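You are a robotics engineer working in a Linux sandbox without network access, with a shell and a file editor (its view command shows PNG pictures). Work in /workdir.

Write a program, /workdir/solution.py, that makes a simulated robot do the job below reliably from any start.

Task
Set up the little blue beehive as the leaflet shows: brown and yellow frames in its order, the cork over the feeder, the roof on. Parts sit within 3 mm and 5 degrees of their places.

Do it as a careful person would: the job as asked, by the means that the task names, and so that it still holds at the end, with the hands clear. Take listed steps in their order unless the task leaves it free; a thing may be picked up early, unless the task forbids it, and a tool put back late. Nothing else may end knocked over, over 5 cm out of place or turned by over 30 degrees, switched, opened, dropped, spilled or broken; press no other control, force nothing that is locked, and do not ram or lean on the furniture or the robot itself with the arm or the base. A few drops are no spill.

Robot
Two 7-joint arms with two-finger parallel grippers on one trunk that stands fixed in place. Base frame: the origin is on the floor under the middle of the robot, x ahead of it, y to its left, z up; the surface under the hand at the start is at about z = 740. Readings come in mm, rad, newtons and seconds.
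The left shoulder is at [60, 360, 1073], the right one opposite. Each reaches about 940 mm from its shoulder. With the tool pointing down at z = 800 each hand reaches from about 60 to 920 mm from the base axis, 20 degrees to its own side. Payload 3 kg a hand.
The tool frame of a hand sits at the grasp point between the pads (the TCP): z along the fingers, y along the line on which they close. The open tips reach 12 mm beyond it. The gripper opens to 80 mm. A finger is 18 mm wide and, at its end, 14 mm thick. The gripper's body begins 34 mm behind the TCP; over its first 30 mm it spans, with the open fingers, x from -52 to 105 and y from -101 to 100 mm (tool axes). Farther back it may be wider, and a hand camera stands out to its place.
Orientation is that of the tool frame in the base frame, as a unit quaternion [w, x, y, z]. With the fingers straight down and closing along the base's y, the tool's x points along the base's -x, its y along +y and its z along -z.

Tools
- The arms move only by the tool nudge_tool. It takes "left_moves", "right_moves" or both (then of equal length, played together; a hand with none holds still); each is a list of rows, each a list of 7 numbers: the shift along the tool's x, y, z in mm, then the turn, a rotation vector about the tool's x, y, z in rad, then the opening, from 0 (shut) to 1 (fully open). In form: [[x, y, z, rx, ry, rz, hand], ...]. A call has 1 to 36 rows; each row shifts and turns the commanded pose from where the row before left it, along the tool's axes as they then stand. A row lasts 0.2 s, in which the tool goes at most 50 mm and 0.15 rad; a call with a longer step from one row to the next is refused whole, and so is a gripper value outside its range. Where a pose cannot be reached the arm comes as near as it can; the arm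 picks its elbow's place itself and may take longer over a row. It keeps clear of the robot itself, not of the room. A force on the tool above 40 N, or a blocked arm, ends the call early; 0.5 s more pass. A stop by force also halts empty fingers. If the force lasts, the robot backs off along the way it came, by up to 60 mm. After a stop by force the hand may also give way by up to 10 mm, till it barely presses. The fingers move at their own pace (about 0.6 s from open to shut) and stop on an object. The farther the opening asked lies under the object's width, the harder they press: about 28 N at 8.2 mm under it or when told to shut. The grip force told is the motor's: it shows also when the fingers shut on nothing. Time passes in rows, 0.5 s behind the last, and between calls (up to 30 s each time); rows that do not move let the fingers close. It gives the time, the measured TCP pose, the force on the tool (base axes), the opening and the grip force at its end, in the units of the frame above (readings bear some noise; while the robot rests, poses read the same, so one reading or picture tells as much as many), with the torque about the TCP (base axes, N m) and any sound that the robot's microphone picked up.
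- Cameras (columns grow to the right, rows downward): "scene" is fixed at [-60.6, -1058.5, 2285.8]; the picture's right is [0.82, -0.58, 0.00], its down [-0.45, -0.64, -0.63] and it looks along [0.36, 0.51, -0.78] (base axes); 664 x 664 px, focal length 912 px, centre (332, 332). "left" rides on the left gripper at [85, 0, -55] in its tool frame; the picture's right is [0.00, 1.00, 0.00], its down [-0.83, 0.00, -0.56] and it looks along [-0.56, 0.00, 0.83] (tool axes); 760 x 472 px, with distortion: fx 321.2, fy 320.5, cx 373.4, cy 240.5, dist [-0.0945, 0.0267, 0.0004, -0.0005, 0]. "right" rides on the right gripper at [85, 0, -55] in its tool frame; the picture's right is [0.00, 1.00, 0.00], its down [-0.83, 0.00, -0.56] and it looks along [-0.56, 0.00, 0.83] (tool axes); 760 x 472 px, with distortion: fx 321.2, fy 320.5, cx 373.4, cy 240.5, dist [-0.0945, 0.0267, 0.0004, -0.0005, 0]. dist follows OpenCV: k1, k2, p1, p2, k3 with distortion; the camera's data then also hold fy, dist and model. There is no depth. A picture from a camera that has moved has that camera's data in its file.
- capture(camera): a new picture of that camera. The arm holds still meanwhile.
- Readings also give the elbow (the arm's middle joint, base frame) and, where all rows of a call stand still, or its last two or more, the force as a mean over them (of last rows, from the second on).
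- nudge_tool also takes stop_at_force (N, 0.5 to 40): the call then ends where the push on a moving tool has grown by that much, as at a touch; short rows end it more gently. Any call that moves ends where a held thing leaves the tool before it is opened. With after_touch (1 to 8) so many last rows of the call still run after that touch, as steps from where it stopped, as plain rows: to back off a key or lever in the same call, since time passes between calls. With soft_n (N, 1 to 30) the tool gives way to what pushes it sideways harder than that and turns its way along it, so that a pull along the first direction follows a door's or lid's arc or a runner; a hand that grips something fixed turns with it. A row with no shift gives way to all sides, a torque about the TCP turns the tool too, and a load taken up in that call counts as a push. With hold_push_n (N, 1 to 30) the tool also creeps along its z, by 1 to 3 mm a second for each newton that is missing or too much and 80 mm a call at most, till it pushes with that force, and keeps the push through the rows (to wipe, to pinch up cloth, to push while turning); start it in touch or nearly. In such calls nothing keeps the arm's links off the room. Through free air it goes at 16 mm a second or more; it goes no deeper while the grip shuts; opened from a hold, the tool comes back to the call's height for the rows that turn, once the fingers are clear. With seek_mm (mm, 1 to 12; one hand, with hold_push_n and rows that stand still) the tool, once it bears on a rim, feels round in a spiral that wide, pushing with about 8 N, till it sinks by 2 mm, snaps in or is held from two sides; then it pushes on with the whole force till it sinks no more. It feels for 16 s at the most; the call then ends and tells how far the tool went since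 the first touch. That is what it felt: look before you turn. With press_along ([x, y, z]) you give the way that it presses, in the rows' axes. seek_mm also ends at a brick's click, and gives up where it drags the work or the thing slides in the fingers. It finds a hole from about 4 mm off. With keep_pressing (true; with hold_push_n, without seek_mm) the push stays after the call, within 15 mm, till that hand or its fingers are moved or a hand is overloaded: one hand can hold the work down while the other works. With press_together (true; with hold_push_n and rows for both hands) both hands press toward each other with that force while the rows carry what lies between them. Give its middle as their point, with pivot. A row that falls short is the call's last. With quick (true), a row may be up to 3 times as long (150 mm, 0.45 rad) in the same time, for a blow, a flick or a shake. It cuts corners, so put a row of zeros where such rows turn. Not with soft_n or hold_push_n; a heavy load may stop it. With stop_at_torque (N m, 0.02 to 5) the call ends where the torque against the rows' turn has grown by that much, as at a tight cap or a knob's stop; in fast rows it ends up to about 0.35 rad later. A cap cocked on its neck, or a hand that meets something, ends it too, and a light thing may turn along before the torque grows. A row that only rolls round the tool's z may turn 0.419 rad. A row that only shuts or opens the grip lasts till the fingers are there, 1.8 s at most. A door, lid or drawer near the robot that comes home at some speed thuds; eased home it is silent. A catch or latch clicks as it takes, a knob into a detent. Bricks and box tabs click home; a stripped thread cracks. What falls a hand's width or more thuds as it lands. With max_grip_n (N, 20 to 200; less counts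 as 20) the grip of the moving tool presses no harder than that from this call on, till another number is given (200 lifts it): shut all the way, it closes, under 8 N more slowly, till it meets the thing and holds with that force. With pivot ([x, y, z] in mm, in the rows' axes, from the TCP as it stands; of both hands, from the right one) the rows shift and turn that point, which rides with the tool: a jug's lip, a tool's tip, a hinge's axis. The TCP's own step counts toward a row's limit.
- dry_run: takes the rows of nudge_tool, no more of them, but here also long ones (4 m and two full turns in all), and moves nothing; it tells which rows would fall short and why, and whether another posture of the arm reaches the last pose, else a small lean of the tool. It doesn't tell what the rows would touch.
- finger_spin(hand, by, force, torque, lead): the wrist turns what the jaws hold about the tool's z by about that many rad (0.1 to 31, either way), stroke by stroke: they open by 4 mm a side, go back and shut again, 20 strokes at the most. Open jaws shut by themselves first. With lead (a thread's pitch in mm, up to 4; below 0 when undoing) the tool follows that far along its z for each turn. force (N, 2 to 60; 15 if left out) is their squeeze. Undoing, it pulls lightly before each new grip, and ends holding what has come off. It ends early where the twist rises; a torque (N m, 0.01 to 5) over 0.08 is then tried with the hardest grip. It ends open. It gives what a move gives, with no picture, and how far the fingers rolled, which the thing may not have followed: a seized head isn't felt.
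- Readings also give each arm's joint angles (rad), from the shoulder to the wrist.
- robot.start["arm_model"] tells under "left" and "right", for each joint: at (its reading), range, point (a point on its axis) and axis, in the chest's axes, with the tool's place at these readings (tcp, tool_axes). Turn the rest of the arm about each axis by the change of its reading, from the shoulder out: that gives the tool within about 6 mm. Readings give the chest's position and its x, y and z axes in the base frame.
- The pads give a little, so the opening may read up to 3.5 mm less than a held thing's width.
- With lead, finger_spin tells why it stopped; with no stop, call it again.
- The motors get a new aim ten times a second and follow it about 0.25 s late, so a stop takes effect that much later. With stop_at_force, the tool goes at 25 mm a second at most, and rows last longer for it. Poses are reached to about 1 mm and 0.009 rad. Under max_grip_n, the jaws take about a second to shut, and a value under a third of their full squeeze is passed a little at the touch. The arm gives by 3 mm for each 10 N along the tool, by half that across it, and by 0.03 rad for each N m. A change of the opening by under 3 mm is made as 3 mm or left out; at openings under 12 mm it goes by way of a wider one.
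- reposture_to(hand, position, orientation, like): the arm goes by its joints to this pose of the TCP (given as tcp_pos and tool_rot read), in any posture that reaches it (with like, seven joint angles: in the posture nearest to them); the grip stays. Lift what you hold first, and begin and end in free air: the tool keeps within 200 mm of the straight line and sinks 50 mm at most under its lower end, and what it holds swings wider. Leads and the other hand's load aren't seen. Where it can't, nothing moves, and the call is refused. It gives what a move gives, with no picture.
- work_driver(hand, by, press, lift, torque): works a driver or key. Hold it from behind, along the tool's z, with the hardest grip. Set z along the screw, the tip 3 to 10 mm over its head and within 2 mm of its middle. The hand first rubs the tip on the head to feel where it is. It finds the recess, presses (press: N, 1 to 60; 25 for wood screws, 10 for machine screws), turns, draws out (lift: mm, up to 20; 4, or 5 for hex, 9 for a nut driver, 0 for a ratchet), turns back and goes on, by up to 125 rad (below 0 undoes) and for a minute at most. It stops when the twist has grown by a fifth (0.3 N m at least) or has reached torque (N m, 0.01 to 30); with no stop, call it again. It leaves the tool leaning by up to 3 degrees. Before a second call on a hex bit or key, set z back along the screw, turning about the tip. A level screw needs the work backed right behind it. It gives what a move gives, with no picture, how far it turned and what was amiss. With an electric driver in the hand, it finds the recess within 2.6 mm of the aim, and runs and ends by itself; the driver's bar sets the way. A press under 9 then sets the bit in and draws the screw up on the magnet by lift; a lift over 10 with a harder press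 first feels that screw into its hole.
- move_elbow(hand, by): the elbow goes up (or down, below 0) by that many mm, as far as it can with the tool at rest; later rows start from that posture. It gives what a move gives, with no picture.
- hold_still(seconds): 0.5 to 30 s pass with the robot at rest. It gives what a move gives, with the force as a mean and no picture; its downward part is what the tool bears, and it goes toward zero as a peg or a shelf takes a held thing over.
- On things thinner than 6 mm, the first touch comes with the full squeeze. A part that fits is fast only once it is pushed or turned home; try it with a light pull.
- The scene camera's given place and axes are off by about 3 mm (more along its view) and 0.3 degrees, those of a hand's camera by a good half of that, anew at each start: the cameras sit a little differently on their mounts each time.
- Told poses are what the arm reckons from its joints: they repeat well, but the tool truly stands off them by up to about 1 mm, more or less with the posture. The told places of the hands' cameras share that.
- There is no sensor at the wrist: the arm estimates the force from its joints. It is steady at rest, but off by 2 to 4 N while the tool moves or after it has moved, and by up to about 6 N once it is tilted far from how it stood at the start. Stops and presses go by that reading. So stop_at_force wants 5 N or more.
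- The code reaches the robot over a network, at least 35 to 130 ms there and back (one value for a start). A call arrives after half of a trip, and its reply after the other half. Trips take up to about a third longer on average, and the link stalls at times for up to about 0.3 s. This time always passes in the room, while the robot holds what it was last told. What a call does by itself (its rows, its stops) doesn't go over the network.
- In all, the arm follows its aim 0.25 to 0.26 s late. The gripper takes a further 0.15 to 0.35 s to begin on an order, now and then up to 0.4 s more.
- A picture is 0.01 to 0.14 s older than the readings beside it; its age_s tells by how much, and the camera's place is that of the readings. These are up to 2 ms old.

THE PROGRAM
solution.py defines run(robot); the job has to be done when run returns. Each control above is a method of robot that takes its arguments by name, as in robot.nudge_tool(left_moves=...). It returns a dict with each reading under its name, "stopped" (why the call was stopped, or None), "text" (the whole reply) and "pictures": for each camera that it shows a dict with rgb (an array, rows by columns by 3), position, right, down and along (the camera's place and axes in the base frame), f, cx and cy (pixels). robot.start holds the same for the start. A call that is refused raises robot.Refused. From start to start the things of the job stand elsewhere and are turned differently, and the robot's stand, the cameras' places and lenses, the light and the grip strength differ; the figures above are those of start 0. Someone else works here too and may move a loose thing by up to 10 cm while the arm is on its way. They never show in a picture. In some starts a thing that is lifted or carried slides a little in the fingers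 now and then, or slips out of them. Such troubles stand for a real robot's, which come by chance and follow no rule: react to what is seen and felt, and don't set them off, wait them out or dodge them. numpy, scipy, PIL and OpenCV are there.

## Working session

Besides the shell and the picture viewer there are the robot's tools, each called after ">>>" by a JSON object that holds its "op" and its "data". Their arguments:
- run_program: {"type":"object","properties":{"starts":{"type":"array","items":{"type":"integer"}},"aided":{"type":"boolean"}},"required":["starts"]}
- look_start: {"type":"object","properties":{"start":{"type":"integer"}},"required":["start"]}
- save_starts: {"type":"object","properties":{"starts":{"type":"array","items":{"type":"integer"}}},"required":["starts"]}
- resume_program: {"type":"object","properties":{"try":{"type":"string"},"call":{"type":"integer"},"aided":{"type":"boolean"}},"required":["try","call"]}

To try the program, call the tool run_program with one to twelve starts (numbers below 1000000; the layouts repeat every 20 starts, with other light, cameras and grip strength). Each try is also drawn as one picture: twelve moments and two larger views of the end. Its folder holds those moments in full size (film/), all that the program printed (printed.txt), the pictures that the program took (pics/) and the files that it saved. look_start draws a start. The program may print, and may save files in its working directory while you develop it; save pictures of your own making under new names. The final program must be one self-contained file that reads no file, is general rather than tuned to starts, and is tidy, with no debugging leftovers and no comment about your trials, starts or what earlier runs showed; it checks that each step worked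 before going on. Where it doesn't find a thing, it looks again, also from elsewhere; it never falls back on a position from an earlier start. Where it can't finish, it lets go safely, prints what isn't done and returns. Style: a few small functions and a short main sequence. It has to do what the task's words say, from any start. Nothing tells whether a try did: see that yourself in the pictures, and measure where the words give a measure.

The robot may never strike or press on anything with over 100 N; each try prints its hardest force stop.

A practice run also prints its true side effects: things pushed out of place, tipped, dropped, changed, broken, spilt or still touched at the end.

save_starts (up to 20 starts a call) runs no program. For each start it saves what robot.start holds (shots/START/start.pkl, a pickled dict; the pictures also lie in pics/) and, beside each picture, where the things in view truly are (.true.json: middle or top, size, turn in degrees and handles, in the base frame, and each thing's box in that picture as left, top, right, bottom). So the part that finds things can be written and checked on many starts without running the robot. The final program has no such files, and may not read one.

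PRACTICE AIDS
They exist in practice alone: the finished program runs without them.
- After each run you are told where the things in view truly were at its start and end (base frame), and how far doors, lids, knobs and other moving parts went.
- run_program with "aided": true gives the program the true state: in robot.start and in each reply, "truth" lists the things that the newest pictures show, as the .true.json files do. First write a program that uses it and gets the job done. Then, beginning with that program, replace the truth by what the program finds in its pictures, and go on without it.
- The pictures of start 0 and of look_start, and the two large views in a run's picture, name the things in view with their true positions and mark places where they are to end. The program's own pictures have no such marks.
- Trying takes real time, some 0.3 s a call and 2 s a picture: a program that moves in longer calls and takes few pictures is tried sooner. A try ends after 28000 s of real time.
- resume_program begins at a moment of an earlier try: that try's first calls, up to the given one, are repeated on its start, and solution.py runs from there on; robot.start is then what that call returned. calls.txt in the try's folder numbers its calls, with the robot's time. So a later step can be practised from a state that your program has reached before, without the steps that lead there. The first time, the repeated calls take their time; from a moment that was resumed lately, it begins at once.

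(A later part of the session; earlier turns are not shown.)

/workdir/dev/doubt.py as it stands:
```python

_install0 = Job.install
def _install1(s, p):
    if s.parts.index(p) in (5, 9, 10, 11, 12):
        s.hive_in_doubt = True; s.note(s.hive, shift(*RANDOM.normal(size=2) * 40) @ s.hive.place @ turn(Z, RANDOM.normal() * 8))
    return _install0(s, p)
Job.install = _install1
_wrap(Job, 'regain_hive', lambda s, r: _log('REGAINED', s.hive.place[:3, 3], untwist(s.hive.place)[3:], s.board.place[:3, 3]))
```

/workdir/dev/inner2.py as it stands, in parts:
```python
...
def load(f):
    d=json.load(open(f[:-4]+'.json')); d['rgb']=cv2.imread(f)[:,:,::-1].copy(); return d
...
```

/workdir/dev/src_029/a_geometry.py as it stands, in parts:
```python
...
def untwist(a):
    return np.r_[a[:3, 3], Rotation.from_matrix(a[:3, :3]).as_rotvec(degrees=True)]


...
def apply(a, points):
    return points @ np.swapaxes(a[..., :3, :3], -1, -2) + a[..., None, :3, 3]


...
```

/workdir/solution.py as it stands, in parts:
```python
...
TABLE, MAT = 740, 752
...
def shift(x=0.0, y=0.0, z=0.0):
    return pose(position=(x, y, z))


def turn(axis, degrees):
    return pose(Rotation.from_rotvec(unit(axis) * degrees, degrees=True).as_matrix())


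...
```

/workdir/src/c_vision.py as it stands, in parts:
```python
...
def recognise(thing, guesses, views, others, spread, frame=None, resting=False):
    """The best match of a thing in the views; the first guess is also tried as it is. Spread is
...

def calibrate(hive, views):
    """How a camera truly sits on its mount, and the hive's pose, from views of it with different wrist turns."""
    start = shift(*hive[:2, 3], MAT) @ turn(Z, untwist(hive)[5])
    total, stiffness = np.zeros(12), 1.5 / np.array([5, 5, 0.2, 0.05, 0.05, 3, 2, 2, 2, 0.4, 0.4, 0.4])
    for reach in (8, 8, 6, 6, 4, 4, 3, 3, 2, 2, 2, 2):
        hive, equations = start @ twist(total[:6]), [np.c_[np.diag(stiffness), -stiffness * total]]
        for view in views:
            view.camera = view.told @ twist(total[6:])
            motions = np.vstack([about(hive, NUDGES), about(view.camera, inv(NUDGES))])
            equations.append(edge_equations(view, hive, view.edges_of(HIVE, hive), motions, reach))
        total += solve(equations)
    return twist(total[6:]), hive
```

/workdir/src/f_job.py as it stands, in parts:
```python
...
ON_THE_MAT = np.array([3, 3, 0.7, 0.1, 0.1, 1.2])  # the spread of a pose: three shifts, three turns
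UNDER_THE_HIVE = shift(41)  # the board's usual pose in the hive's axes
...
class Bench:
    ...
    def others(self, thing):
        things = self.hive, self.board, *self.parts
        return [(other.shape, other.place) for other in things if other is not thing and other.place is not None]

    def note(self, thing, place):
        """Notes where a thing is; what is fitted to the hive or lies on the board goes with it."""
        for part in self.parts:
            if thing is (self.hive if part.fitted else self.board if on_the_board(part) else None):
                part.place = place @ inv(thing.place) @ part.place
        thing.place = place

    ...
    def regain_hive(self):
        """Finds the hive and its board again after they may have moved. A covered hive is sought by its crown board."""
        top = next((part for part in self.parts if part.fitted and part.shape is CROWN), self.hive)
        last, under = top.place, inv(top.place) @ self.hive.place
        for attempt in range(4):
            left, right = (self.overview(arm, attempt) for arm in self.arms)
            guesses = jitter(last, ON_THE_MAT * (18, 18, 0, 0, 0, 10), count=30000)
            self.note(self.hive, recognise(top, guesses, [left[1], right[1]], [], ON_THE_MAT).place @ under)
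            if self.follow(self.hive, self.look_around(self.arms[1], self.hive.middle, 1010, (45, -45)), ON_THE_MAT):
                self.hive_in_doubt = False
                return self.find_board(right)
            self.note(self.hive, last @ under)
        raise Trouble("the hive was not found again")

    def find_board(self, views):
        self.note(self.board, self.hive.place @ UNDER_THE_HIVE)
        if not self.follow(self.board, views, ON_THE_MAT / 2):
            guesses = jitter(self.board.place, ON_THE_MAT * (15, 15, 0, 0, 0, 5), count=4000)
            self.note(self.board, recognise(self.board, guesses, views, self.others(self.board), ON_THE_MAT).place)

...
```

>>> {"op": "run_program", "data": {"starts": [77,70,67], "aided": true}}

```text
start 77: the program ran to its end; ended at 1055 s after 485 calls; force stops 0; side effects: none; picture: runs/030_start77/film.png
truly, at the start (base frame, mm): yellow foundation frame middle [795.0, -325.0, 803.0], turned -90.0 degrees; brown comb frame middle [795.0, -205.0, 803.0], turned -90.0 degrees; yellow foundation frame middle [795.0, -365.0, 803.0], turned -90.0 degrees; brown comb frame middle [795.0, -245.0, 803.0], turned -90.0 degrees; brown comb frame middle [795.0, -285.0, 803.0], turned -90.0 degrees; yellow foundation frame middle [795.0, -405.0, 803.0], turned -90.0 degrees; hive feeder middle [534.0, -166.0, 777.0], turned 5.0 degrees; feeder lid middle [670.0, -239.0, 765.0], turned 101.0 degrees; entrance gate middle [521.0, -459.0, 745.0], turned -74.0 degrees; crown board middle [553.0, 311.0, 766.0], turned 59.0 degrees; queen cell plug middle [550.0, -299.0, 763.0], turned 90.0 degrees; cork bung middle [519.0, -357.0, 752.0], turned -80.0 degrees; hive roof middle [825.0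, 373.0, 784.0], turned -97.0 degrees; hive body middle [687.0, 10.0, 818.0], turned -90.0 degrees; hive parts board middle [745.0, 10.0, 793.0], turned -90.0 degrees
truly, at the end (base frame, mm): entrance gate middle [623.0, 10.0, 810.0], turned -90.0 degrees; hive roof middle [706.0, 10.0, 898.0], turned -90.0 degrees
The hive is set up.

start 70: the program ran to its end; ended at 2198 s after 784 calls; force stops 0; side effects: none; picture: runs/030_start70/film.png
truly, at the start (base frame, mm): yellow foundation frame middle [845.0, -375.0, 803.0], turned -90.0 degrees; brown comb frame middle [845.0, -255.0, 803.0], turned -90.0 degrees; yellow foundation frame middle [845.0, -415.0, 803.0], turned -90.0 degrees; brown comb frame middle [845.0, -295.0, 803.0], turned -90.0 degrees; brown comb frame middle [845.0, -335.0, 803.0], turned -90.0 degrees; yellow foundation frame middle [845.0, -455.0, 803.0], turned -90.0 degrees; hive feeder middle [696.0, -240.0, 789.0], turned -90.0 degrees; feeder lid middle [623.0, -319.0, 765.0], turned 116.0 degrees; entrance gate middle [613.0, -182.0, 753.0], turned 66.0 degrees; crown board middle [592.0, 235.0, 765.0], turned -170.0 degrees; queen cell plug middle [595.0, -418.0, 763.0], turned 22.0 degrees; cork bung middle [632.0, -487.0, 764.0], turned -79.0 degrees; hive roof middle [868.0, 333.0, 784.0], turned 97.0 degrees; hive body middle [737.0, -40.0, 818.0], turned -90.0 degrees; hive parts board middle [795.0, -40.0, 793.0], turned -90.0 degrees
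truly, at the end (base frame, mm): brown comb frame middle [755.0, -33.0, 823.0], turned -90.0 degrees; yellow foundation frame middle [756.0, -94.0, 823.0], turned -90.0 degrees; entrance gate middle [673.0, -39.0, 810.0], turned -90.0 degrees; crown board middle [756.0, -38.0, 887.0], turned -90.0 degrees; queen cell plug middle [595.0, -418.0, 763.0], turned 22.0 degrees; cork bung middle [633.0, -480.0, 764.0], turned -79.0 degrees; hive roof middle [868.0, 333.0, 784.0], turned 97.0 degrees
Setback: the feeder is not where it was.
Setback: the cork is not where it was.
Setback: the cork is not where it was.
Setback: the cork is not where it was.
Setback: the cork is not where it was.
Setback: the cork is not where it was.
Setback: the cork is not where it was.
Setback: the cork is not where it was.
Setback: the cork is not where it was.
Setback: the cork is not where it was.
Setback: the cork is not where it was.
Stopped: the cork could not be put in its place. Not done: cork, queen cell plug, roof.

start 67: the program ran to its end; ended at 1441 s after 564 calls; force stops 0; side effects: none; picture: runs/030_start67/film.png
truly, at the start (base frame, mm): yellow foundation frame middle [745.0, -225.0, 803.0], turned -90.0 degrees; brown comb frame middle [745.0, -105.0, 803.0], turned -90.0 degrees; yellow foundation frame middle [745.0, -265.0, 803.0], turned -90.0 degrees; brown comb frame middle [745.0, -145.0, 803.0], turned -90.0 degrees; brown comb frame middle [745.0, -185.0, 803.0], turned -90.0 degrees; yellow foundation frame middle [745.0, -305.0, 803.0], turned -90.0 degrees; hive feeder middle [629.0, -116.0, 789.0], turned 150.0 degrees; feeder lid middle [467.0, -153.0, 753.0], turned -83.0 degrees; entrance gate middle [624.0, -275.0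, 797.0], turned -90.0 degrees; crown board middle [517.0, 415.0, 767.0], turned -95.0 degrees; queen cell plug middle [496.0, -319.0, 763.0], turned -133.0 degrees; cork bung middle [559.0, -297.0, 764.0], turned -25.0 degrees; hive roof middle [782.0, 430.0, 784.0], turned -90.0 degrees; hive body middle [637.0, 110.0, 818.0], turned -90.0 degrees; hive parts board middle [695.0, 110.0, 793.0], turned -90.0 degrees
truly, at the end (base frame, mm): entrance gate middle [573.0, 110.0, 810.0], turned -90.0 degrees; crown board middle [656.0, 111.0, 887.0], turned -90.0 degrees; queen cell plug middle [656.0, 134.0, 873.0], turned -160.0 degrees; cork bung middle [655.0, 21.0, 884.0], turned 13.0 degrees; hive roof middle [782.0, 430.0, 784.0], turned -90.0 degrees
truly, parts that move: yellow gift box front wall turns from 90 (shut) to 0 (open) degrees: -0 at the start, -0 to -0 on the way, -0 at the end
Setback: the feeder did not come up with the fingers.
Setback: the right arm stopped short (stopped in row 5 (right hand): the held thing left the tool; the commanded pose is now the measured one).
Stopped: the roof could not be put in its place. Not done: roof.
```

```bash
cd /workdir && cp dev/solution_clean_3.py solution.py; for d in $(ls -d runs/030_start*); do echo == $d; grep -E "REGAINED|TROUBLE|CRASH|SITS (queen|cork|crown|roof)" $d/log.txt | cut -c7-130; done
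```

```text
== runs/030_start67
#36 TROUBLE in lift the feeder did not come up with the fingers
#38 TROUBLE in set_down the feeder has slipped out of the fingers
#205 REGAINED [655.3 109.3 752.7] [0.1 0.1 0.1] [695.9 109.6 752.6]
#274 TROUBLE in put the right arm stopped short (stopped in row 5 (right hand): the held thing left the tool; the commanded 
#276 TROUBLE in set_down the yellow frame has slipped out of the fingers
#372 REGAINED [655.6 109.2 752.5] [-0.   0.1  0.1] [696.2 109.4 752.4]
#403 v126 SITS crown board  q0.66/2743 [654.  109.6 886.5] tilt 0 err [-1.  -1.4 -0.5] [-0.4  0.2  0.5 -0.  -0.  -0.1]
#416 REGAINED [656.2 109.4 753.2] [ 0.1 -0.1  0.1] [696.9 109.5 753.3]
#442 v140 SITS cork  q0.48/456 [655.6  19.4 883.6] tilt 1 err [ 0.6 -1.6 -0.4] [-0.3 -0.6 -0.  -0.4 -0.6 -0.1]
#456 REGAINED [654.9 109.6 754.3] [ 0.2 -0.2  0.3] [695.4 109.9 754.4]
#483 v154 SITS queen cell plug  q0.55/299 [655.8 132.1 873. ] tilt 1 err [-0.2 -1.9 -0. ] [ 1.8  0.3 -0.2 -0.3 -1.1  0. ]
#496 REGAINED [655.1 109.3 754.8] [ 0.1 -0.4  0.2] [695.7 109.5 755.1]
#563 TROUBLE in install the roof could not be put in its place
== runs/030_start70
#33 TROUBLE in seize the feeder is not where it was
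#179 REGAINED [754.1 -39.6 752.3] [-0.1 -0.1 -0.1] [794.8 -39.6 752.3]
#311 REGAINED [754.3 -39.5 752.8] [-0.4 -0.2 -0.2] [795.1 -39.6 752.9]
#343 v109 SITS crown board  q0.65/2882 [754.4 -37.7 886.6] tilt 0 err [-1.6  0.3 -0.4] [ 0.4  0.4  0.5  0.3  0.  -0.2]
#357 REGAINED [754.2 -39.3 753.5] [-0.5 -0.3 -0.3] [794.9 -39.6 753.7]
#390 TROUBLE in seize the cork is not where it was
#444 TROUBLE in seize the cork is not where it was
#480 TROUBLE in seize the cork is not where it was
#516 TROUBLE in seize the cork is not where it was
#552 TROUBLE in seize the cork is not where it was
#605 TROUBLE in seize the cork is not where it was
#643 TROUBLE in seize the cork is not where it was
#698 TROUBLE in seize the cork is not where it was
#736 TROUBLE in seize the cork is not where it was
#774 TROUBLE in seize the cork is not where it was
#783 TROUBLE in install the cork could not be put in its place
== runs/030_start77
#196 REGAINED [705.   10.2 751.7] [-0.1  0.1 -0.2] [746.   10.2 751.7]
#329 REGAINED [705.1   9.9 751.7] [-0.4  0.1 -0.2] [746.1  12.3 751.6]
#360 v115 SITS crown board  q0.56/2740 [705.1  11.5 886. ] tilt 0 err [ 0.1  0.5 -1. ] [-0.   0.2  0.8  0.2 -0.1 -0.2]
#373 REGAINED [704.7  10.6 751.5] [-0.1  0.2 -0.1] [745.8  10.7 751.4]
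#399 v129 SITS cork  q0.42/476 [705.3 -79.1 883.9] tilt 1 err [-0.7  0.9 -0.1] [ 0.3 -0.2  0.   0.6  0.3  0.1]
#413 REGAINED [705.   10.4 750.8] [-0.1  0.1 -0.1] [746.   10.3 750.7]
#439 v143 SITS queen cell plug  q0.54/354 [705.2  34.  872.4] tilt 1 err [ 0.2  0.  -0.6] [ 0.   0.4  0.  -0.7 -0.1 -0. ]
#453 REGAINED [705.2  10.3 750.8] [-0.1 -0.  -0.1] [746.1  10.3 750.8]
#484 v159 SITS roof  q0.46/1719 [706.1  10.8 896.2] tilt 0 err [ 0.1  0.8 -1.8] [ 0.6 -0.   0.5  0.  -0.  -0.1]
```

```bash
cd /workdir; sed -n '/#357 REGAINED/,/#444 TROUBLE/p' runs/030_start70/log.txt | cut -c7-140 | head -22; echo; sed -n '/#496 REGAINED/,$p' runs/030_start67/log.txt | cut -c7-120 | head -8; python3 - <<'EOF'
import pickle,glob,sys,numpy as np
sys.path.insert(0,'/workdir'); import solution as S
for run in ('030_start70','030_start67'):
    p=pickle.load(open(sorted(glob.glob(f'runs/{run}/v*.pkl'))[-1],'rb')); b=p['places'][1]
    print(run,'board tilt',S.untwist(b)[3:].round(2),'top z at its ends',S.apply(b,np.array([[-120,-440,0],[90,320,0.]]))[:,2].round(1))
EOF
```

```text
#357 REGAINED [754.2 -39.3 753.5] [-0.5 -0.3 -0.3] [794.9 -39.6 753.7]
#361   v117 examine q0.37/577 [ 631.4 -486.3  769.1]
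#370 FIND cork [ 833.7 -560.2  758.5] 128
#375   v123 examine q0.02/17 [ 960.2 -422.   756.7]
#375 v123 LOCATE cork  q0.25/238 [ 631.4 -486.3  769.1] tilt 179 err [-0.6  0.7  5.1] 
#380   PLAN r c6.5 at[6. 0. 4.] w34 tilt44 wr-4 st646 rise0 > l c3.0 at[ 1.  0. 23.] w34 tilt20 wr50 st699 rise1 RELAY
#383    v124 follow cork  q0.29/242 moved [ 0. -0.  0.] err [-0.6  0.7  5.1]
#385   SEIZED width 32.5 q3 [0.195, 0.984, -0.365]
#388    v125 follow cork FALSE q0.17/226 moved [0. 0. 0.] err [-2.1 -3.  -1.9]
#390    v126 follow cork FALSE q0.20/163 moved [0. 0. 0.] err [-2.1 -4.  -1.9]
#390 TROUBLE in seize the cork is not where it was
#393    v127 follow cork FALSE q0.15/226 moved [0. 0. 0.] err [-2.  -3.7 -1.2]
#396    v128 follow cork FALSE q0.17/226 moved [0. 0. 0.] err [-0.7  0.1  5.2]
#397   SET DOWN [ 631.3 -485.9  879.2]
#411   v134 examine q0.38/1413 [ 631.8 -484.5  769.4]
#415   v136 examine q0.38/1413 [ 631.7 -484.4  769.3]
#424 FIND cork [ 629.3 -482.2  765.6] 1
#429   v142 examine q0.38/1421 [ 631.8 -484.6  769.7]
#429 v142 LOCATE cork  q0.39/585 [ 631.8 -484.5  769.4] tilt 179 err [-0.2  1.5  5.4] 
#434   PLAN r c13.5 at[6. 0. 4.] w34 tilt44 wr-12 st659 rise0 > l c3.0 at[ 1.  0. 23.] w34 tilt20 wr50 st699 rise1 RELAY
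#437    v143 follow cork  q0.26/241 moved [-0.1 -0.1  0. ] err [-0.3  1.4  5.4]
#439   SEIZED width 32.2 q3 [0.127, 1.0, -0.312]

#496 REGAINED [655.1 109.3 754.8] [ 0.1 -0.4  0.2] [695.7 109.5 755.1]
#501   v162 examine q0.17/1877 [877.2 421.5 792.9]
#510 FIND roof [780.3 428.4 784.6] 1
#515   v168 examine q0.20/1882 [779.1 426.8 793.7]
#519   v170 examine q0.29/1862 [775.9 432.1 792.2]
#528 FIND roof [ 590.3 -199.4  772.7] 1
#532   v176 examine q0.00/0 [ 792.1 -197.7  721. ]
#537   v178 examine q0.17/1830 [779.  428.9 780.3]
030_start70 board tilt [-0.53 -0.32 -0.35] top z at its ends [757.1 751.2]
030_start67 board tilt [ 0.14 -0.38  0.04] top z at its ends [753.2 756.4]
```

```bash
cd /workdir && python3 - <<'EOF'
def sub(p,*pairs):
    s=open(p).read()
    for old,new in pairs:
        assert s.count(old)==1,old; s=s.replace(old,new)
    open(p,'w').write(s)
sub('src/c_vision.py',("def calibrate(hive, views):",'''def level(place):
    """The nearest pose that stands flat on the mat."""
    return shift(*place[:2, 3], MAT) @ turn(Z, untwist(place)[5])


def calibrate(hive, views):'''),
("    start = shift(*hive[:2, 3], MAT) @ turn(Z, untwist(hive)[5])\n","    start = level(hive)\n"))
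sub('src/f_job.py',
("self.note(self.hive, recognise(top, guesses, [left[1], right[1]], [], ON_THE_MAT).place @ under)","self.note(self.hive, level(recognise(top, guesses, [left[1], right[1]], [], ON_THE_MAT).place @ under))"),
("self.note(self.board, self.hive.place @ UNDER_THE_HIVE)","self.note(self.board, level(self.hive.place) @ UNDER_THE_HIVE)"),
("self.note(self.board, recognise(self.board, guesses, views, self.others(self.board), ON_THE_MAT).place)","match = recognise(self.board, guesses, views, self.others(self.board), ON_THE_MAT)\n            self.note(self.board, level(match.place))"))
EOF
sh dev/build.sh final; awk 'length>120' solution.py | wc -l; cp solution.py dev/solution_clean_4.py; sh dev/build.sh dev/doubt.py
```

```text
1359 solution.py
0
1461 solution.py
```

>>> {"op": "run_program", "data": {"starts": [70,67,65], "aided": true}}

```text
start 70: the program ran to its end; ended at 940 s after 459 calls; force stops 0; side effects: none; picture: runs/031_start70/film.png
truly, at the start (base frame, mm): yellow foundation frame middle [845.0, -375.0, 803.0], turned -90.0 degrees; brown comb frame middle [845.0, -255.0, 803.0], turned -90.0 degrees; yellow foundation frame middle [845.0, -415.0, 803.0], turned -90.0 degrees; brown comb frame middle [845.0, -295.0, 803.0], turned -90.0 degrees; brown comb frame middle [845.0, -335.0, 803.0], turned -90.0 degrees; yellow foundation frame middle [845.0, -455.0, 803.0], turned -90.0 degrees; hive feeder middle [696.0, -240.0, 789.0], turned -90.0 degrees; feeder lid middle [623.0, -319.0, 765.0], turned 116.0 degrees; entrance gate middle [613.0, -182.0, 753.0], turned 66.0 degrees; crown board middle [592.0, 235.0, 765.0], turned -170.0 degrees; queen cell plug middle [595.0, -418.0, 763.0], turned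 22.0 degrees; cork bung middle [632.0, -487.0, 764.0], turned -79.0 degrees; hive roof middle [868.0, 333.0, 784.0], turned 97.0 degrees; hive body middle [737.0, -40.0, 818.0], turned -90.0 degrees; hive parts board middle [795.0, -40.0, 793.0], turned -90.0 degrees
truly, at the end (base frame, mm): entrance gate middle [674.0, -37.0, 810.0], turned -90.0 degrees; hive roof middle [755.0, -36.0, 898.0], turned 90.0 degrees
The hive is set up.

start 67: the program ran to its end; ended at 1002 s after 470 calls; force stops 0; side effects: none; picture: runs/031_start67/film.png
truly, at the start (base frame, mm): yellow foundation frame middle [745.0, -225.0, 803.0], turned -90.0 degrees; brown comb frame middle [745.0, -105.0, 803.0], turned -90.0 degrees; yellow foundation frame middle [745.0, -265.0, 803.0], turned -90.0 degrees; brown comb frame middle [745.0, -145.0, 803.0], turned -90.0 degrees; brown comb frame middle [745.0, -185.0, 803.0], turned -90.0 degrees; yellow foundation frame middle [745.0, -305.0, 803.0], turned -90.0 degrees; hive feeder middle [629.0, -116.0, 789.0], turned 150.0 degrees; feeder lid middle [467.0, -153.0, 753.0], turned -83.0 degrees; entrance gate middle [624.0, -275.0, 797.0], turned -90.0 degrees; crown board middle [517.0, 415.0, 767.0], turned -95.0 degrees; queen cell plug middle [496.0, -319.0, 763.0], turned -133.0 degrees; cork bung middle [559.0, -297.0, 764.0], turned -25.0 degrees; hive roof middle [782.0, 430.0, 784.0], turned -90.0 degrees; hive body middle [637.0, 110.0, 818.0], turned -90.0 degrees; hive parts board middle [695.0, 110.0, 793.0], turned -90.0 degrees
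truly, at the end (base frame, mm): entrance gate middle [573.0, 111.0, 810.0], turned -90.0 degrees; hive roof middle [655.0, 111.0, 898.0], turned -90.0 degrees
truly, parts that move: yellow gift box front wall turns from 90 (shut) to 0 (open) degrees: -0 at the start, -0 to -0 on the way, -0 at the end
The hive is set up.

start 65: the program ran to its end; ended at 972 s after 478 calls; force stops 0; side effects: none; picture: runs/031_start65/film.png
truly, at the start (base frame, mm): yellow foundation frame middle [745.0, -325.0, 803.0], turned -90.0 degrees; brown comb frame middle [745.0, -205.0, 803.0], turned -90.0 degrees; yellow foundation frame middle [745.0, -365.0, 803.0], turned -90.0 degrees; brown comb frame middle [745.0, -245.0, 803.0], turned -90.0 degrees; brown comb frame middle [745.0, -285.0, 803.0], turned -90.0 degrees; yellow foundation frame middle [745.0, -405.0, 803.0], turned -90.0 degrees; hive feeder middle [480.0, -48.0, 784.0], turned 122.0 degrees; feeder lid middle [580.0, -175.0, 765.0], turned -100.0 degrees; entrance gate middle [592.0, -453.0, 753.0], turned -174.0 degrees; crown board middle [512.0, 330.0, 766.0], turned -161.0 degrees; queen cell plug middle [531.0, -388.0, 775.0], turned 32.0 degrees; cork bung middle [474.0, -438.0, 752.0], turned -91.0 degrees; hive roof middle [782.0, 330.0, 784.0], turned -90.0 degrees; hive body middle [637.0, 10.0, 818.0], turned -90.0 degrees; hive parts board middle [695.0, 10.0, 793.0], turned -90.0 degrees
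truly, at the end (base frame, mm): entrance gate middle [573.0, 12.0, 810.0], turned -90.0 degrees; hive roof middle [656.0, 11.0, 898.0], turned -90.0 degrees
The hive is set up.
```

```bash
cd /workdir && cp dev/solution_clean_4.py solution.py; for d in $(ls -d runs/031_start*); do echo == $d; grep -E "REGAINED|CRASH" $d/log.txt | cut -c7-130; done
```

```text
== runs/031_start65
#169 REGAINED [656.2   9.4 751.9] [-0.   0.  -0.2] [697.4   9.4 752. ]
#302 REGAINED [656.7  10.7 751.9] [-0.   0.  -0.2] [697.6  10.5 752. ]
#366 REGAINED [657.1  10.6 752. ] [-0.   0.  -0.2] [697.7  10.4 752. ]
#406 REGAINED [656.6  10.3 752. ] [-0.   0.  -0.3] [697.6  10.1 752. ]
#446 REGAINED [657.   10.6 752. ] [-0.  -0.  -0.2] [697.8  10.5 752. ]
== runs/031_start67
#191 REGAINED [655.7 108.9 752. ] [0.  0.  0.1] [696.3 109.2 752. ]
#314 REGAINED [656.  110.2 752. ] [0.  0.  0.1] [696.6 110.3 752. ]
#358 REGAINED [656.5 110.4 751.8] [-0.   0.   0.2] [697.1 110.5 752. ]
#398 REGAINED [656.7 110.5 751.9] [-0.   0.   0.1] [697.3 110.5 752. ]
#438 REGAINED [655.4 110.7 752. ] [-0.   0.   0.1] [695.9 110.7 752. ]
== runs/031_start70
#169 REGAINED [754.  -37.9 752. ] [ 0. -0. -0.] [794.7 -37.9 752. ]
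#301 REGAINED [754.2 -37.2 752. ] [ 0.  -0.  -0.1] [794.8 -37.2 752. ]
#347 REGAINED [754.3 -37.3 752. ] [ 0.   0.  -0.1] [794.9 -37.3 752. ]
#387 REGAINED [754.2 -37.5 752. ] [ 0.   0.  -0.1] [794.9 -37.6 752. ]
#427 REGAINED [754.3 -37.7 752. ] [ 0.   0.  -0.1] [794.9 -37.8 752. ]
```

```bash
cd /workdir && cmp solution.py dev/solution_clean_4.py && grep -c -i -E "truth|pickle|open\(|log\.txt" solution.py
```

```text
0
```

>>> {"op": "run_program", "data": {"starts": [93,94,95,96,97,98,99,100,101,102,103,104]}}

```text
start 93: the program ran to its end; ended at 1122 s after 485 calls; force stops 0; side effects: none; picture: runs/032_start93/film.png
truly, at the start (base frame, mm): yellow foundation frame middle [795.0, -225.0, 803.0], turned -90.0 degrees; brown comb frame middle [795.0, -105.0, 803.0], turned -90.0 degrees; yellow foundation frame middle [795.0, -265.0, 803.0], turned -90.0 degrees; brown comb frame middle [795.0, -145.0, 803.0], turned -90.0 degrees; brown comb frame middle [795.0, -185.0, 803.0], turned -90.0 degrees; yellow foundation frame middle [795.0, -305.0, 803.0], turned -90.0 degrees; hive feeder middle [525.0, -50.0, 783.0], turned -99.0 degrees; feeder lid middle [645.0, -170.0, 765.0], turned -90.0 degrees; entrance gate middle [629.0, -348.0, 757.0], turned -71.0 degrees; crown board middle [578.0, 426.0, 767.0], turned -115.0 degrees; queen cell plug middle [554.0, -322.0, 763.0], turned -6.0 degrees; cork bung middle [540.0, -249.0, 752.0], turned 161.0 degrees; hive roof middle [832.0, 430.0, 784.0], turned -90.0 degrees; hive body middle [687.0, 110.0, 818.0], turned -90.0 degrees
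truly, at the end (base frame, mm): entrance gate middle [623.0, 110.0, 810.0], turned -90.0 degrees; hive roof middle [705.0, 110.0, 898.0], turned -90.0 degrees
Setback: the yellow frame did not come up with the fingers.
Setback: the entrance gate is not where it was.
Setback: the entrance gate is not where it was.
The hive is set up.

start 94: the program ran to its end; ended at 987 s after 508 calls; force stops 1, the hardest at 40 N; side effects: none; picture: runs/032_start94/film.png
truly, at the start (base frame, mm): yellow foundation frame middle [795.0, -275.0, 803.0], turned -90.0 degrees; brown comb frame middle [795.0, -155.0, 803.0], turned -90.0 degrees; yellow foundation frame middle [795.0, -315.0, 803.0], turned -90.0 degrees; brown comb frame middle [795.0, -195.0, 803.0], turned -90.0 degrees; brown comb frame middle [795.0, -235.0, 803.0], turned -90.0 degrees; yellow foundation frame middle [795.0, -355.0, 803.0], turned -90.0 degrees; hive feeder middle [534.0, -34.0, 784.0], turned -50.0 degrees; feeder lid middle [539.0, -184.0, 755.0], turned -12.0 degrees; entrance gate middle [630.0, -427.0, 757.0], turned 67.0 degrees; crown board middle [575.0, 322.0, 767.0], turned -173.0 degrees; queen cell plug middle [645.0, -251.0, 775.0], turned 44.0 degrees; cork bung middle [573.0, -300.0, 764.0], turned 7.0 degrees; hive roof middle [832.0, 380.0, 784.0], turned -90.0 degrees; hive body middle [687.0, 60.0, 818.0], turned -90.0 degrees; hive parts board middle [745.0, 60.0, 793.0], turned -90.0 degrees
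truly, at the end (base frame, mm): entrance gate middle [623.0, 58.0, 810.0], turned -90.0 degrees; hive roof middle [705.0, 57.0, 898.0], turned -90.0 degrees
Setback: the feeder lid does not go in.
The hive is set up.

start 95: the program ran to its end; ended at 947 s after 437 calls; force stops 0; side effects: none; picture: runs/032_start95/film.png
truly, at the start (base frame, mm): yellow foundation frame middle [795.0, -225.0, 803.0], turned -90.0 degrees; brown comb frame middle [795.0, -105.0, 803.0], turned -90.0 degrees; yellow foundation frame middle [795.0, -265.0, 803.0], turned -90.0 degrees; brown comb frame middle [795.0, -145.0, 803.0], turned -90.0 degrees; brown comb frame middle [795.0, -185.0, 803.0], turned -90.0 degrees; yellow foundation frame middle [795.0, -305.0, 803.0], turned -90.0 degrees; hive feeder middle [596.0, -59.0, 789.0], turned -90.0 degrees; feeder lid middle [537.0, -170.0, 759.0], turned -144.0 degrees; entrance gate middle [681.0, -137.0, 757.0], turned -158.0 degrees; crown board middle [581.0, 483.0, 767.0], turned -138.0 degrees; queen cell plug middle [621.0, -313.0, 775.0], turned -148.0 degrees; cork bung middle [537.0, -280.0, 752.0], turned -170.0 degrees; hive roof middle [832.0, 430.0, 784.0], turned -90.0 degrees; hive body middle [687.0, 110.0, 818.0], turned -90.0 degrees; hive parts board middle [745.0, 110.0, 793.0], turned -90.0 degrees
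truly, at the end (base frame, mm): entrance gate middle [624.0, 111.0, 810.0], turned -90.0 degrees; hive roof middle [706.0, 110.0, 898.0], turned -90.0 degrees
The hive is set up.

start 96: the program ran to its end; ended at 1296 s after 563 calls; force stops 0; side effects: none; picture: runs/032_start96/film.png
truly, at the start (base frame, mm): yellow foundation frame middle [745.0, -325.0, 803.0], turned -90.0 degrees; brown comb frame middle [745.0, -205.0, 803.0], turned -90.0 degrees; yellow foundation frame middle [745.0, -365.0, 803.0], turned -90.0 degrees; brown comb frame middle [745.0, -245.0, 803.0], turned -90.0 degrees; brown comb frame middle [745.0, -285.0, 803.0], turned -90.0 degrees; yellow foundation frame middle [745.0, -405.0, 803.0], turned -90.0 degrees; hive feeder middle [479.0, -225.0, 782.0], turned -23.0 degrees; feeder lid middle [609.0, -229.0, 765.0], turned -131.0 degrees; entrance gate middle [517.0, -436.0, 750.0], turned -43.0 degrees; crown board middle [529.0, 391.0, 767.0], turned 54.0 degrees; queen cell plug middle [499.0, -373.0, 763.0], turned 113.0 degrees; cork bung middle [575.0, -437.0, 764.0], turned 154.0 degrees; hive roof middle [782.0, 330.0, 784.0], turned -90.0 degrees; hive body middle [637.0, 10.0, 818.0], turned -90.0 degrees; hive parts board middle [695.0, 10.0, 793.0], turned -90.0 degrees
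truly, at the end (base frame, mm): entrance gate middle [573.0, 11.0, 810.0], turned -90.0 degrees; hive roof middle [656.0, 12.0, 898.0], turned -90.0 degrees
Setback: the brown frame did not come up with the fingers.
Setback: the brown frame did not come up with the fingers.
Setback: the yellow frame did not come up with the fingers.
Setback: the yellow frame did not come up with the fingers.
The hive is set up.

start 97: the program ran to its end; ended at 936 s after 430 calls; force stops 0; side effects: none; picture: runs/032_start97/film.png
truly, at the start (base frame, mm): yellow foundation frame middle [795.0, -325.0, 803.0], turned -90.0 degrees; brown comb frame middle [795.0, -205.0, 803.0], turned -90.0 degrees; yellow foundation frame middle [795.0, -365.0, 803.0], turned -90.0 degrees; brown comb frame middle [795.0, -245.0, 803.0], turned -90.0 degrees; brown comb frame middle [795.0, -285.0, 803.0], turned -90.0 degrees; yellow foundation frame middle [795.0, -405.0, 803.0], turned -90.0 degrees; hive feeder middle [534.0, -166.0, 777.0], turned 5.0 degrees; feeder lid middle [670.0, -239.0, 765.0], turned 101.0 degrees; entrance gate middle [521.0, -459.0, 745.0], turned -74.0 degrees; crown board middle [553.0, 311.0, 766.0], turned 59.0 degrees; queen cell plug middle [550.0, -299.0, 763.0], turned 90.0 degrees; cork bung middle [519.0, -357.0, 752.0], turned -80.0 degrees; hive roof middle [825.0, 373.0, 784.0], turned -97.0 degrees; hive body middle [687.0, 10.0, 818.0], turned -90.0 degrees; hive parts board middle [745.0, 10.0, 793.0], turned -90.0 degrees
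truly, at the end (base frame, mm): entrance gate middle [623.0, 11.0, 810.0], turned -90.0 degrees; hive roof middle [705.0, 11.0, 898.0], turned -90.0 degrees
truly, parts that move: yellow gift box front wall turns from 90 (shut) to 0 (open) degrees: -0 at the start, -0 to -0 on the way, -0 at the end
The hive is set up.

start 98: the program ran to its end; ended at 943 s after 424 calls; force stops 0; side effects: none; picture: runs/032_start98/film.png
truly, at the start (base frame, mm): yellow foundation frame middle [795.0, -425.0, 803.0], turned -90.0 degrees; brown comb frame middle [795.0, -305.0, 803.0], turned -90.0 degrees; yellow foundation frame middle [795.0, -465.0, 803.0], turned -90.0 degrees; brown comb frame middle [795.0, -345.0, 803.0], turned -90.0 degrees; brown comb frame middle [795.0, -385.0, 803.0], turned -90.0 degrees; yellow foundation frame middle [795.0, -505.0, 803.0], turned -90.0 degrees; hive feeder middle [624.0, -286.0, 789.0], turned 92.0 degrees; feeder lid middle [645.0, -370.0, 765.0], turned -90.0 degrees; entrance gate middle [553.0, -319.0, 750.0], turned -173.0 degrees; crown board middle [556.0, 215.0, 766.0], turned 115.0 degrees; queen cell plug middle [520.0, -415.0, 763.0], turned -132.0 degrees; cork bung middle [557.0, -516.0, 754.0], turned 15.0 degrees; hive roof middle [832.0, 230.0, 784.0], turned -90.0 degrees; hive body middle [687.0, -90.0, 818.0], turned -90.0 degrees
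truly, at the end (base frame, mm): entrance gate middle [624.0, -89.0, 810.0], turned -89.0 degrees; hive roof middle [706.0, -90.0, 898.0], turned -90.0 degrees
The hive is set up.

start 99: the program ran to its end; ended at 1518 s after 617 calls; force stops 0; side effects: none; picture: runs/032_start99/film.png
truly, at the start (base frame, mm): yellow foundation frame middle [745.0, -325.0, 803.0], turned -90.0 degrees; brown comb frame middle [745.0, -205.0, 803.0], turned -90.0 degrees; yellow foundation frame middle [745.0, -365.0, 803.0], turned -90.0 degrees; brown comb frame middle [745.0, -245.0, 803.0], turned -90.0 degrees; brown comb frame middle [745.0, -285.0, 803.0], turned -90.0 degrees; yellow foundation frame middle [745.0, -405.0, 803.0], turned -90.0 degrees; hive feeder middle [559.0, -186.0, 789.0], turned 1.0 degrees; feeder lid middle [595.0, -270.0, 765.0], turned -90.0 degrees; entrance gate middle [479.0, -232.0, 749.0], turned 90.0 degrees; crown board middle [527.0, 378.0, 767.0], turned -19.0 degrees; queen cell plug middle [523.0, -357.0, 775.0], turned 129.0 degrees; cork bung middle [595.0, -438.0, 764.0], turned 16.0 degrees; hive roof middle [782.0, 330.0, 784.0], turned -90.0 degrees; hive body middle [637.0, 10.0, 818.0], turned -90.0 degrees; hive parts board middle [695.0, 10.0, 793.0], turned -90.0 degrees
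truly, at the end (base frame, mm): entrance gate middle [573.0, 11.0, 810.0], turned -90.0 degrees; hive roof middle [655.0, 10.0, 898.0], turned -90.0 degrees
Setback: the feeder lid is not where it was.
Setback: the right arm stopped short (stopped in row 11 (right hand): the held thing left the tool; the commanded pose is now the measured one).
Setback: the right arm stopped short (stopped in row 8 (right hand): the held thing left the tool; the commanded pose is now the measured one).
The hive is set up.

start 100: the program ran to its end; ended at 873 s after 417 calls; force stops 0; side effects: none; picture: runs/032_start100/film.png
truly, at the start (base frame, mm): yellow foundation frame middle [795.0, -425.0, 803.0], turned -90.0 degrees; brown comb frame middle [795.0, -305.0, 803.0], turned -90.0 degrees; yellow foundation frame middle [795.0, -465.0, 803.0], turned -90.0 degrees; brown comb frame middle [795.0, -345.0, 803.0], turned -90.0 degrees; brown comb frame middle [795.0, -385.0, 803.0], turned -90.0 degrees; yellow foundation frame middle [795.0, -505.0, 803.0], turned -90.0 degrees; hive feeder middle [526.0, -324.0, 783.0], turned -101.0 degrees; feeder lid middle [551.0, -568.0, 760.0], turned 162.0 degrees; entrance gate middle [683.0, -442.0, 773.0], turned 15.0 degrees; crown board middle [594.0, 313.0, 767.0], turned 127.0 degrees; queen cell plug middle [550.0, -490.0, 763.0], turned 83.0 degrees; cork bung middle [532.0, -420.0, 752.0], turned 65.0 degrees; hive roof middle [832.0, 230.0, 784.0], turned -90.0 degrees; hive body middle [687.0, -90.0, 818.0], turned -90.0 degrees; hive parts board middle [745.0, -90.0, 793.0], turned -90.0 degrees
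truly, at the end (base frame, mm): entrance gate middle [623.0, -90.0, 810.0], turned -90.0 degrees; hive roof middle [705.0, -90.0, 898.0], turned -90.0 degrees
The hive is set up.

start 101: the program ran to its end; ended at 865 s after 415 calls; force stops 0; side effects: none; picture: runs/032_start101/film.png
truly, at the start (base frame, mm): yellow foundation frame middle [745.0, -325.0, 803.0], turned -90.0 degrees; brown comb frame middle [745.0, -205.0, 803.0], turned -90.0 degrees; yellow foundation frame middle [745.0, -365.0, 803.0], turned -90.0 degrees; brown comb frame middle [745.0, -245.0, 803.0], turned -90.0 degrees; brown comb frame middle [745.0, -285.0, 803.0], turned -90.0 degrees; yellow foundation frame middle [745.0, -405.0, 803.0], turned -90.0 degrees; hive feeder middle [541.0, -234.0, 789.0], turned -177.0 degrees; feeder lid middle [491.0, -6.0, 753.0], turned -178.0 degrees; entrance gate middle [615.0, -195.0, 757.0], turned 13.0 degrees; crown board middle [517.0, 352.0, 767.0], turned 57.0 degrees; queen cell plug middle [513.0, -355.0, 763.0], turned -175.0 degrees; cork bung middle [565.0, -415.0, 764.0], turned -90.0 degrees; hive roof middle [764.0, 390.0, 784.0], turned -90.0 degrees; hive body middle [637.0, 10.0, 818.0], turned -90.0 degrees; hive parts board middle [695.0, 10.0, 793.0], turned -90.0 degrees
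truly, at the end (base frame, mm): entrance gate middle [573.0, 12.0, 810.0], turned -90.0 degrees; hive roof middle [656.0, 11.0, 898.0], turned -90.0 degrees
The hive is set up.

start 102: the program ran to its end; ended at 783 s after 388 calls; force stops 0; side effects: none; picture: runs/032_start102/film.png
truly, at the start (base frame, mm): yellow foundation frame middle [845.0, -325.0, 803.0], turned -90.0 degrees; brown comb frame middle [845.0, -205.0, 803.0], turned -90.0 degrees; yellow foundation frame middle [845.0, -365.0, 803.0], turned -90.0 degrees; brown comb frame middle [845.0, -245.0, 803.0], turned -90.0 degrees; brown comb frame middle [845.0, -285.0, 803.0], turned -90.0 degrees; yellow foundation frame middle [845.0, -405.0, 803.0], turned -90.0 degrees; hive feeder middle [639.0, -220.0, 789.0], turned -180.0 degrees; feeder lid middle [567.0, -122.0, 753.0], turned 106.0 degrees; entrance gate middle [552.0, -227.0, 745.0], turned -133.0 degrees; crown board middle [633.0, 316.0, 767.0], turned -120.0 degrees; queen cell plug middle [583.0, -428.0, 763.0], turned -76.0 degrees; cork bung middle [680.0, -423.0, 764.0], turned -16.0 degrees; hive roof middle [882.0, 330.0, 784.0], turned -90.0 degrees; hive body middle [737.0, 10.0, 818.0], turned -90.0 degrees
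truly, at the end (base frame, mm): entrance gate middle [673.0, 11.0, 810.0], turned -90.0 degrees; hive roof middle [755.0, 12.0, 898.0], turned -90.0 degrees
truly, parts that move: yellow gift box front wall turns from 90 (shut) to 0 (open) degrees: -0 at the start, -0 to -0 on the way, -0 at the end
The hive is set up.

start 103: the program ran to its end; ended at 918 s after 428 calls; force stops 0; side effects: none; picture: runs/032_start103/film.png
truly, at the start (base frame, mm): yellow foundation frame middle [745.0, -325.0, 803.0], turned -90.0 degrees; brown comb frame middle [745.0, -205.0, 803.0], turned -90.0 degrees; yellow foundation frame middle [745.0, -365.0, 803.0], turned -90.0 degrees; brown comb frame middle [745.0, -245.0, 803.0], turned -90.0 degrees; brown comb frame middle [745.0, -285.0, 803.0], turned -90.0 degrees; yellow foundation frame middle [745.0, -405.0, 803.0], turned -90.0 degrees; hive feeder middle [595.0, -190.0, 789.0], turned -90.0 degrees; feeder lid middle [478.0, -166.0, 756.0], turned 145.0 degrees; entrance gate middle [470.0, -306.0, 745.0], turned -34.0 degrees; crown board middle [551.0, 331.0, 767.0], turned -61.0 degrees; queen cell plug middle [526.0, -387.0, 765.0], turned -89.0 degrees; cork bung middle [570.0, -417.0, 764.0], turned -84.0 degrees; hive roof middle [782.0, 330.0, 784.0], turned -90.0 degrees; hive body middle [637.0, 10.0, 818.0], turned -90.0 degrees
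truly, at the end (base frame, mm): entrance gate middle [573.0, 12.0, 810.0], turned -90.0 degrees; hive roof middle [655.0, 11.0, 898.0], turned -90.0 degrees
Setback: the cork is not where it was.
The hive is set up.

start 104: the program ran to its end; ended at 819 s after 397 calls; force stops 0; side effects: none; picture: runs/032_start104/film.png
truly, at the start (base frame, mm): yellow foundation frame middle [795.0, -275.0, 803.0], turned -90.0 degrees; brown comb frame middle [795.0, -155.0, 803.0], turned -90.0 degrees; yellow foundation frame middle [795.0, -315.0, 803.0], turned -90.0 degrees; brown comb frame middle [795.0, -195.0, 803.0], turned -90.0 degrees; brown comb frame middle [795.0, -235.0, 803.0], turned -90.0 degrees; yellow foundation frame middle [795.0, -355.0, 803.0], turned -90.0 degrees; hive feeder middle [642.0, -114.0, 789.0], turned 89.0 degrees; feeder lid middle [578.0, -200.0, 765.0], turned 112.0 degrees; entrance gate middle [585.0, -461.0, 745.0], turned 13.0 degrees; crown board middle [556.0, 377.0, 765.0], turned -96.0 degrees; queen cell plug middle [586.0, -328.0, 775.0], turned -113.0 degrees; cork bung middle [523.0, -341.0, 752.0], turned -160.0 degrees; hive roof middle [832.0, 380.0, 784.0], turned -90.0 degrees; hive body middle [687.0, 60.0, 818.0], turned -90.0 degrees; hive parts board middle [745.0, 60.0, 793.0], turned -90.0 degrees
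truly, at the end (base frame, mm): entrance gate middle [623.0, 59.0, 810.0], turned -90.0 degrees; hive roof middle [704.0, 61.0, 898.0], turned -90.0 degrees
truly, parts that move: yellow gift box front wall turns from 90 (shut) to 0 (open) degrees: -0 at the start, -0 to -0 on the way, -0 at the end
The hive is set up.
```

```bash
cd /workdir; cmp solution.py dev/solution_clean_4.py && echo same; wc -l solution.py; ls; ls dev | head -100
```

```text
same
1359 solution.py
__pycache__
dev
pics
runs
shots
solution.py
src
start0
base.py
build.sh
caps.py
dd.py
debug.py
det.py
det2.py
dims.py
doubt.py
drops.py
dview.py
endchk.py
ends.py
exp.py
inject.py
inner.py
inner2.py
inner3.py
lg
lib.py
meas.py
measure.py
measure2.py
mkhand.py
mont.py
picks_019.json
picks_020.json
plan.py
prof.py
prof2.py
puts.py
resume.py
roofs_019.json
roofs_020.json
solution_clean_1.py
solution_clean_2.py
solution_clean_3.py
solution_clean_4.py
src_011
src_015
src_016b
src_017
src_020
src_029
st.py
sub.py
t.py
t1.py
t10.py
t11.py
t12.py
t13.py
t14.py
t2.py
t20.py
t21.py
t22.py
t23.py
t24.py
t25.py
t26.py
t3.py
t4.py
t5.py
t6.py
t7.py
t8.py
t9.py
tdrag.py
tdrop.py
tgap.py
thand.py
tile.py
tlay.py
tmoved.py
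tplan.py
tregain.py
trest.py
truth.py
vpng.py
```

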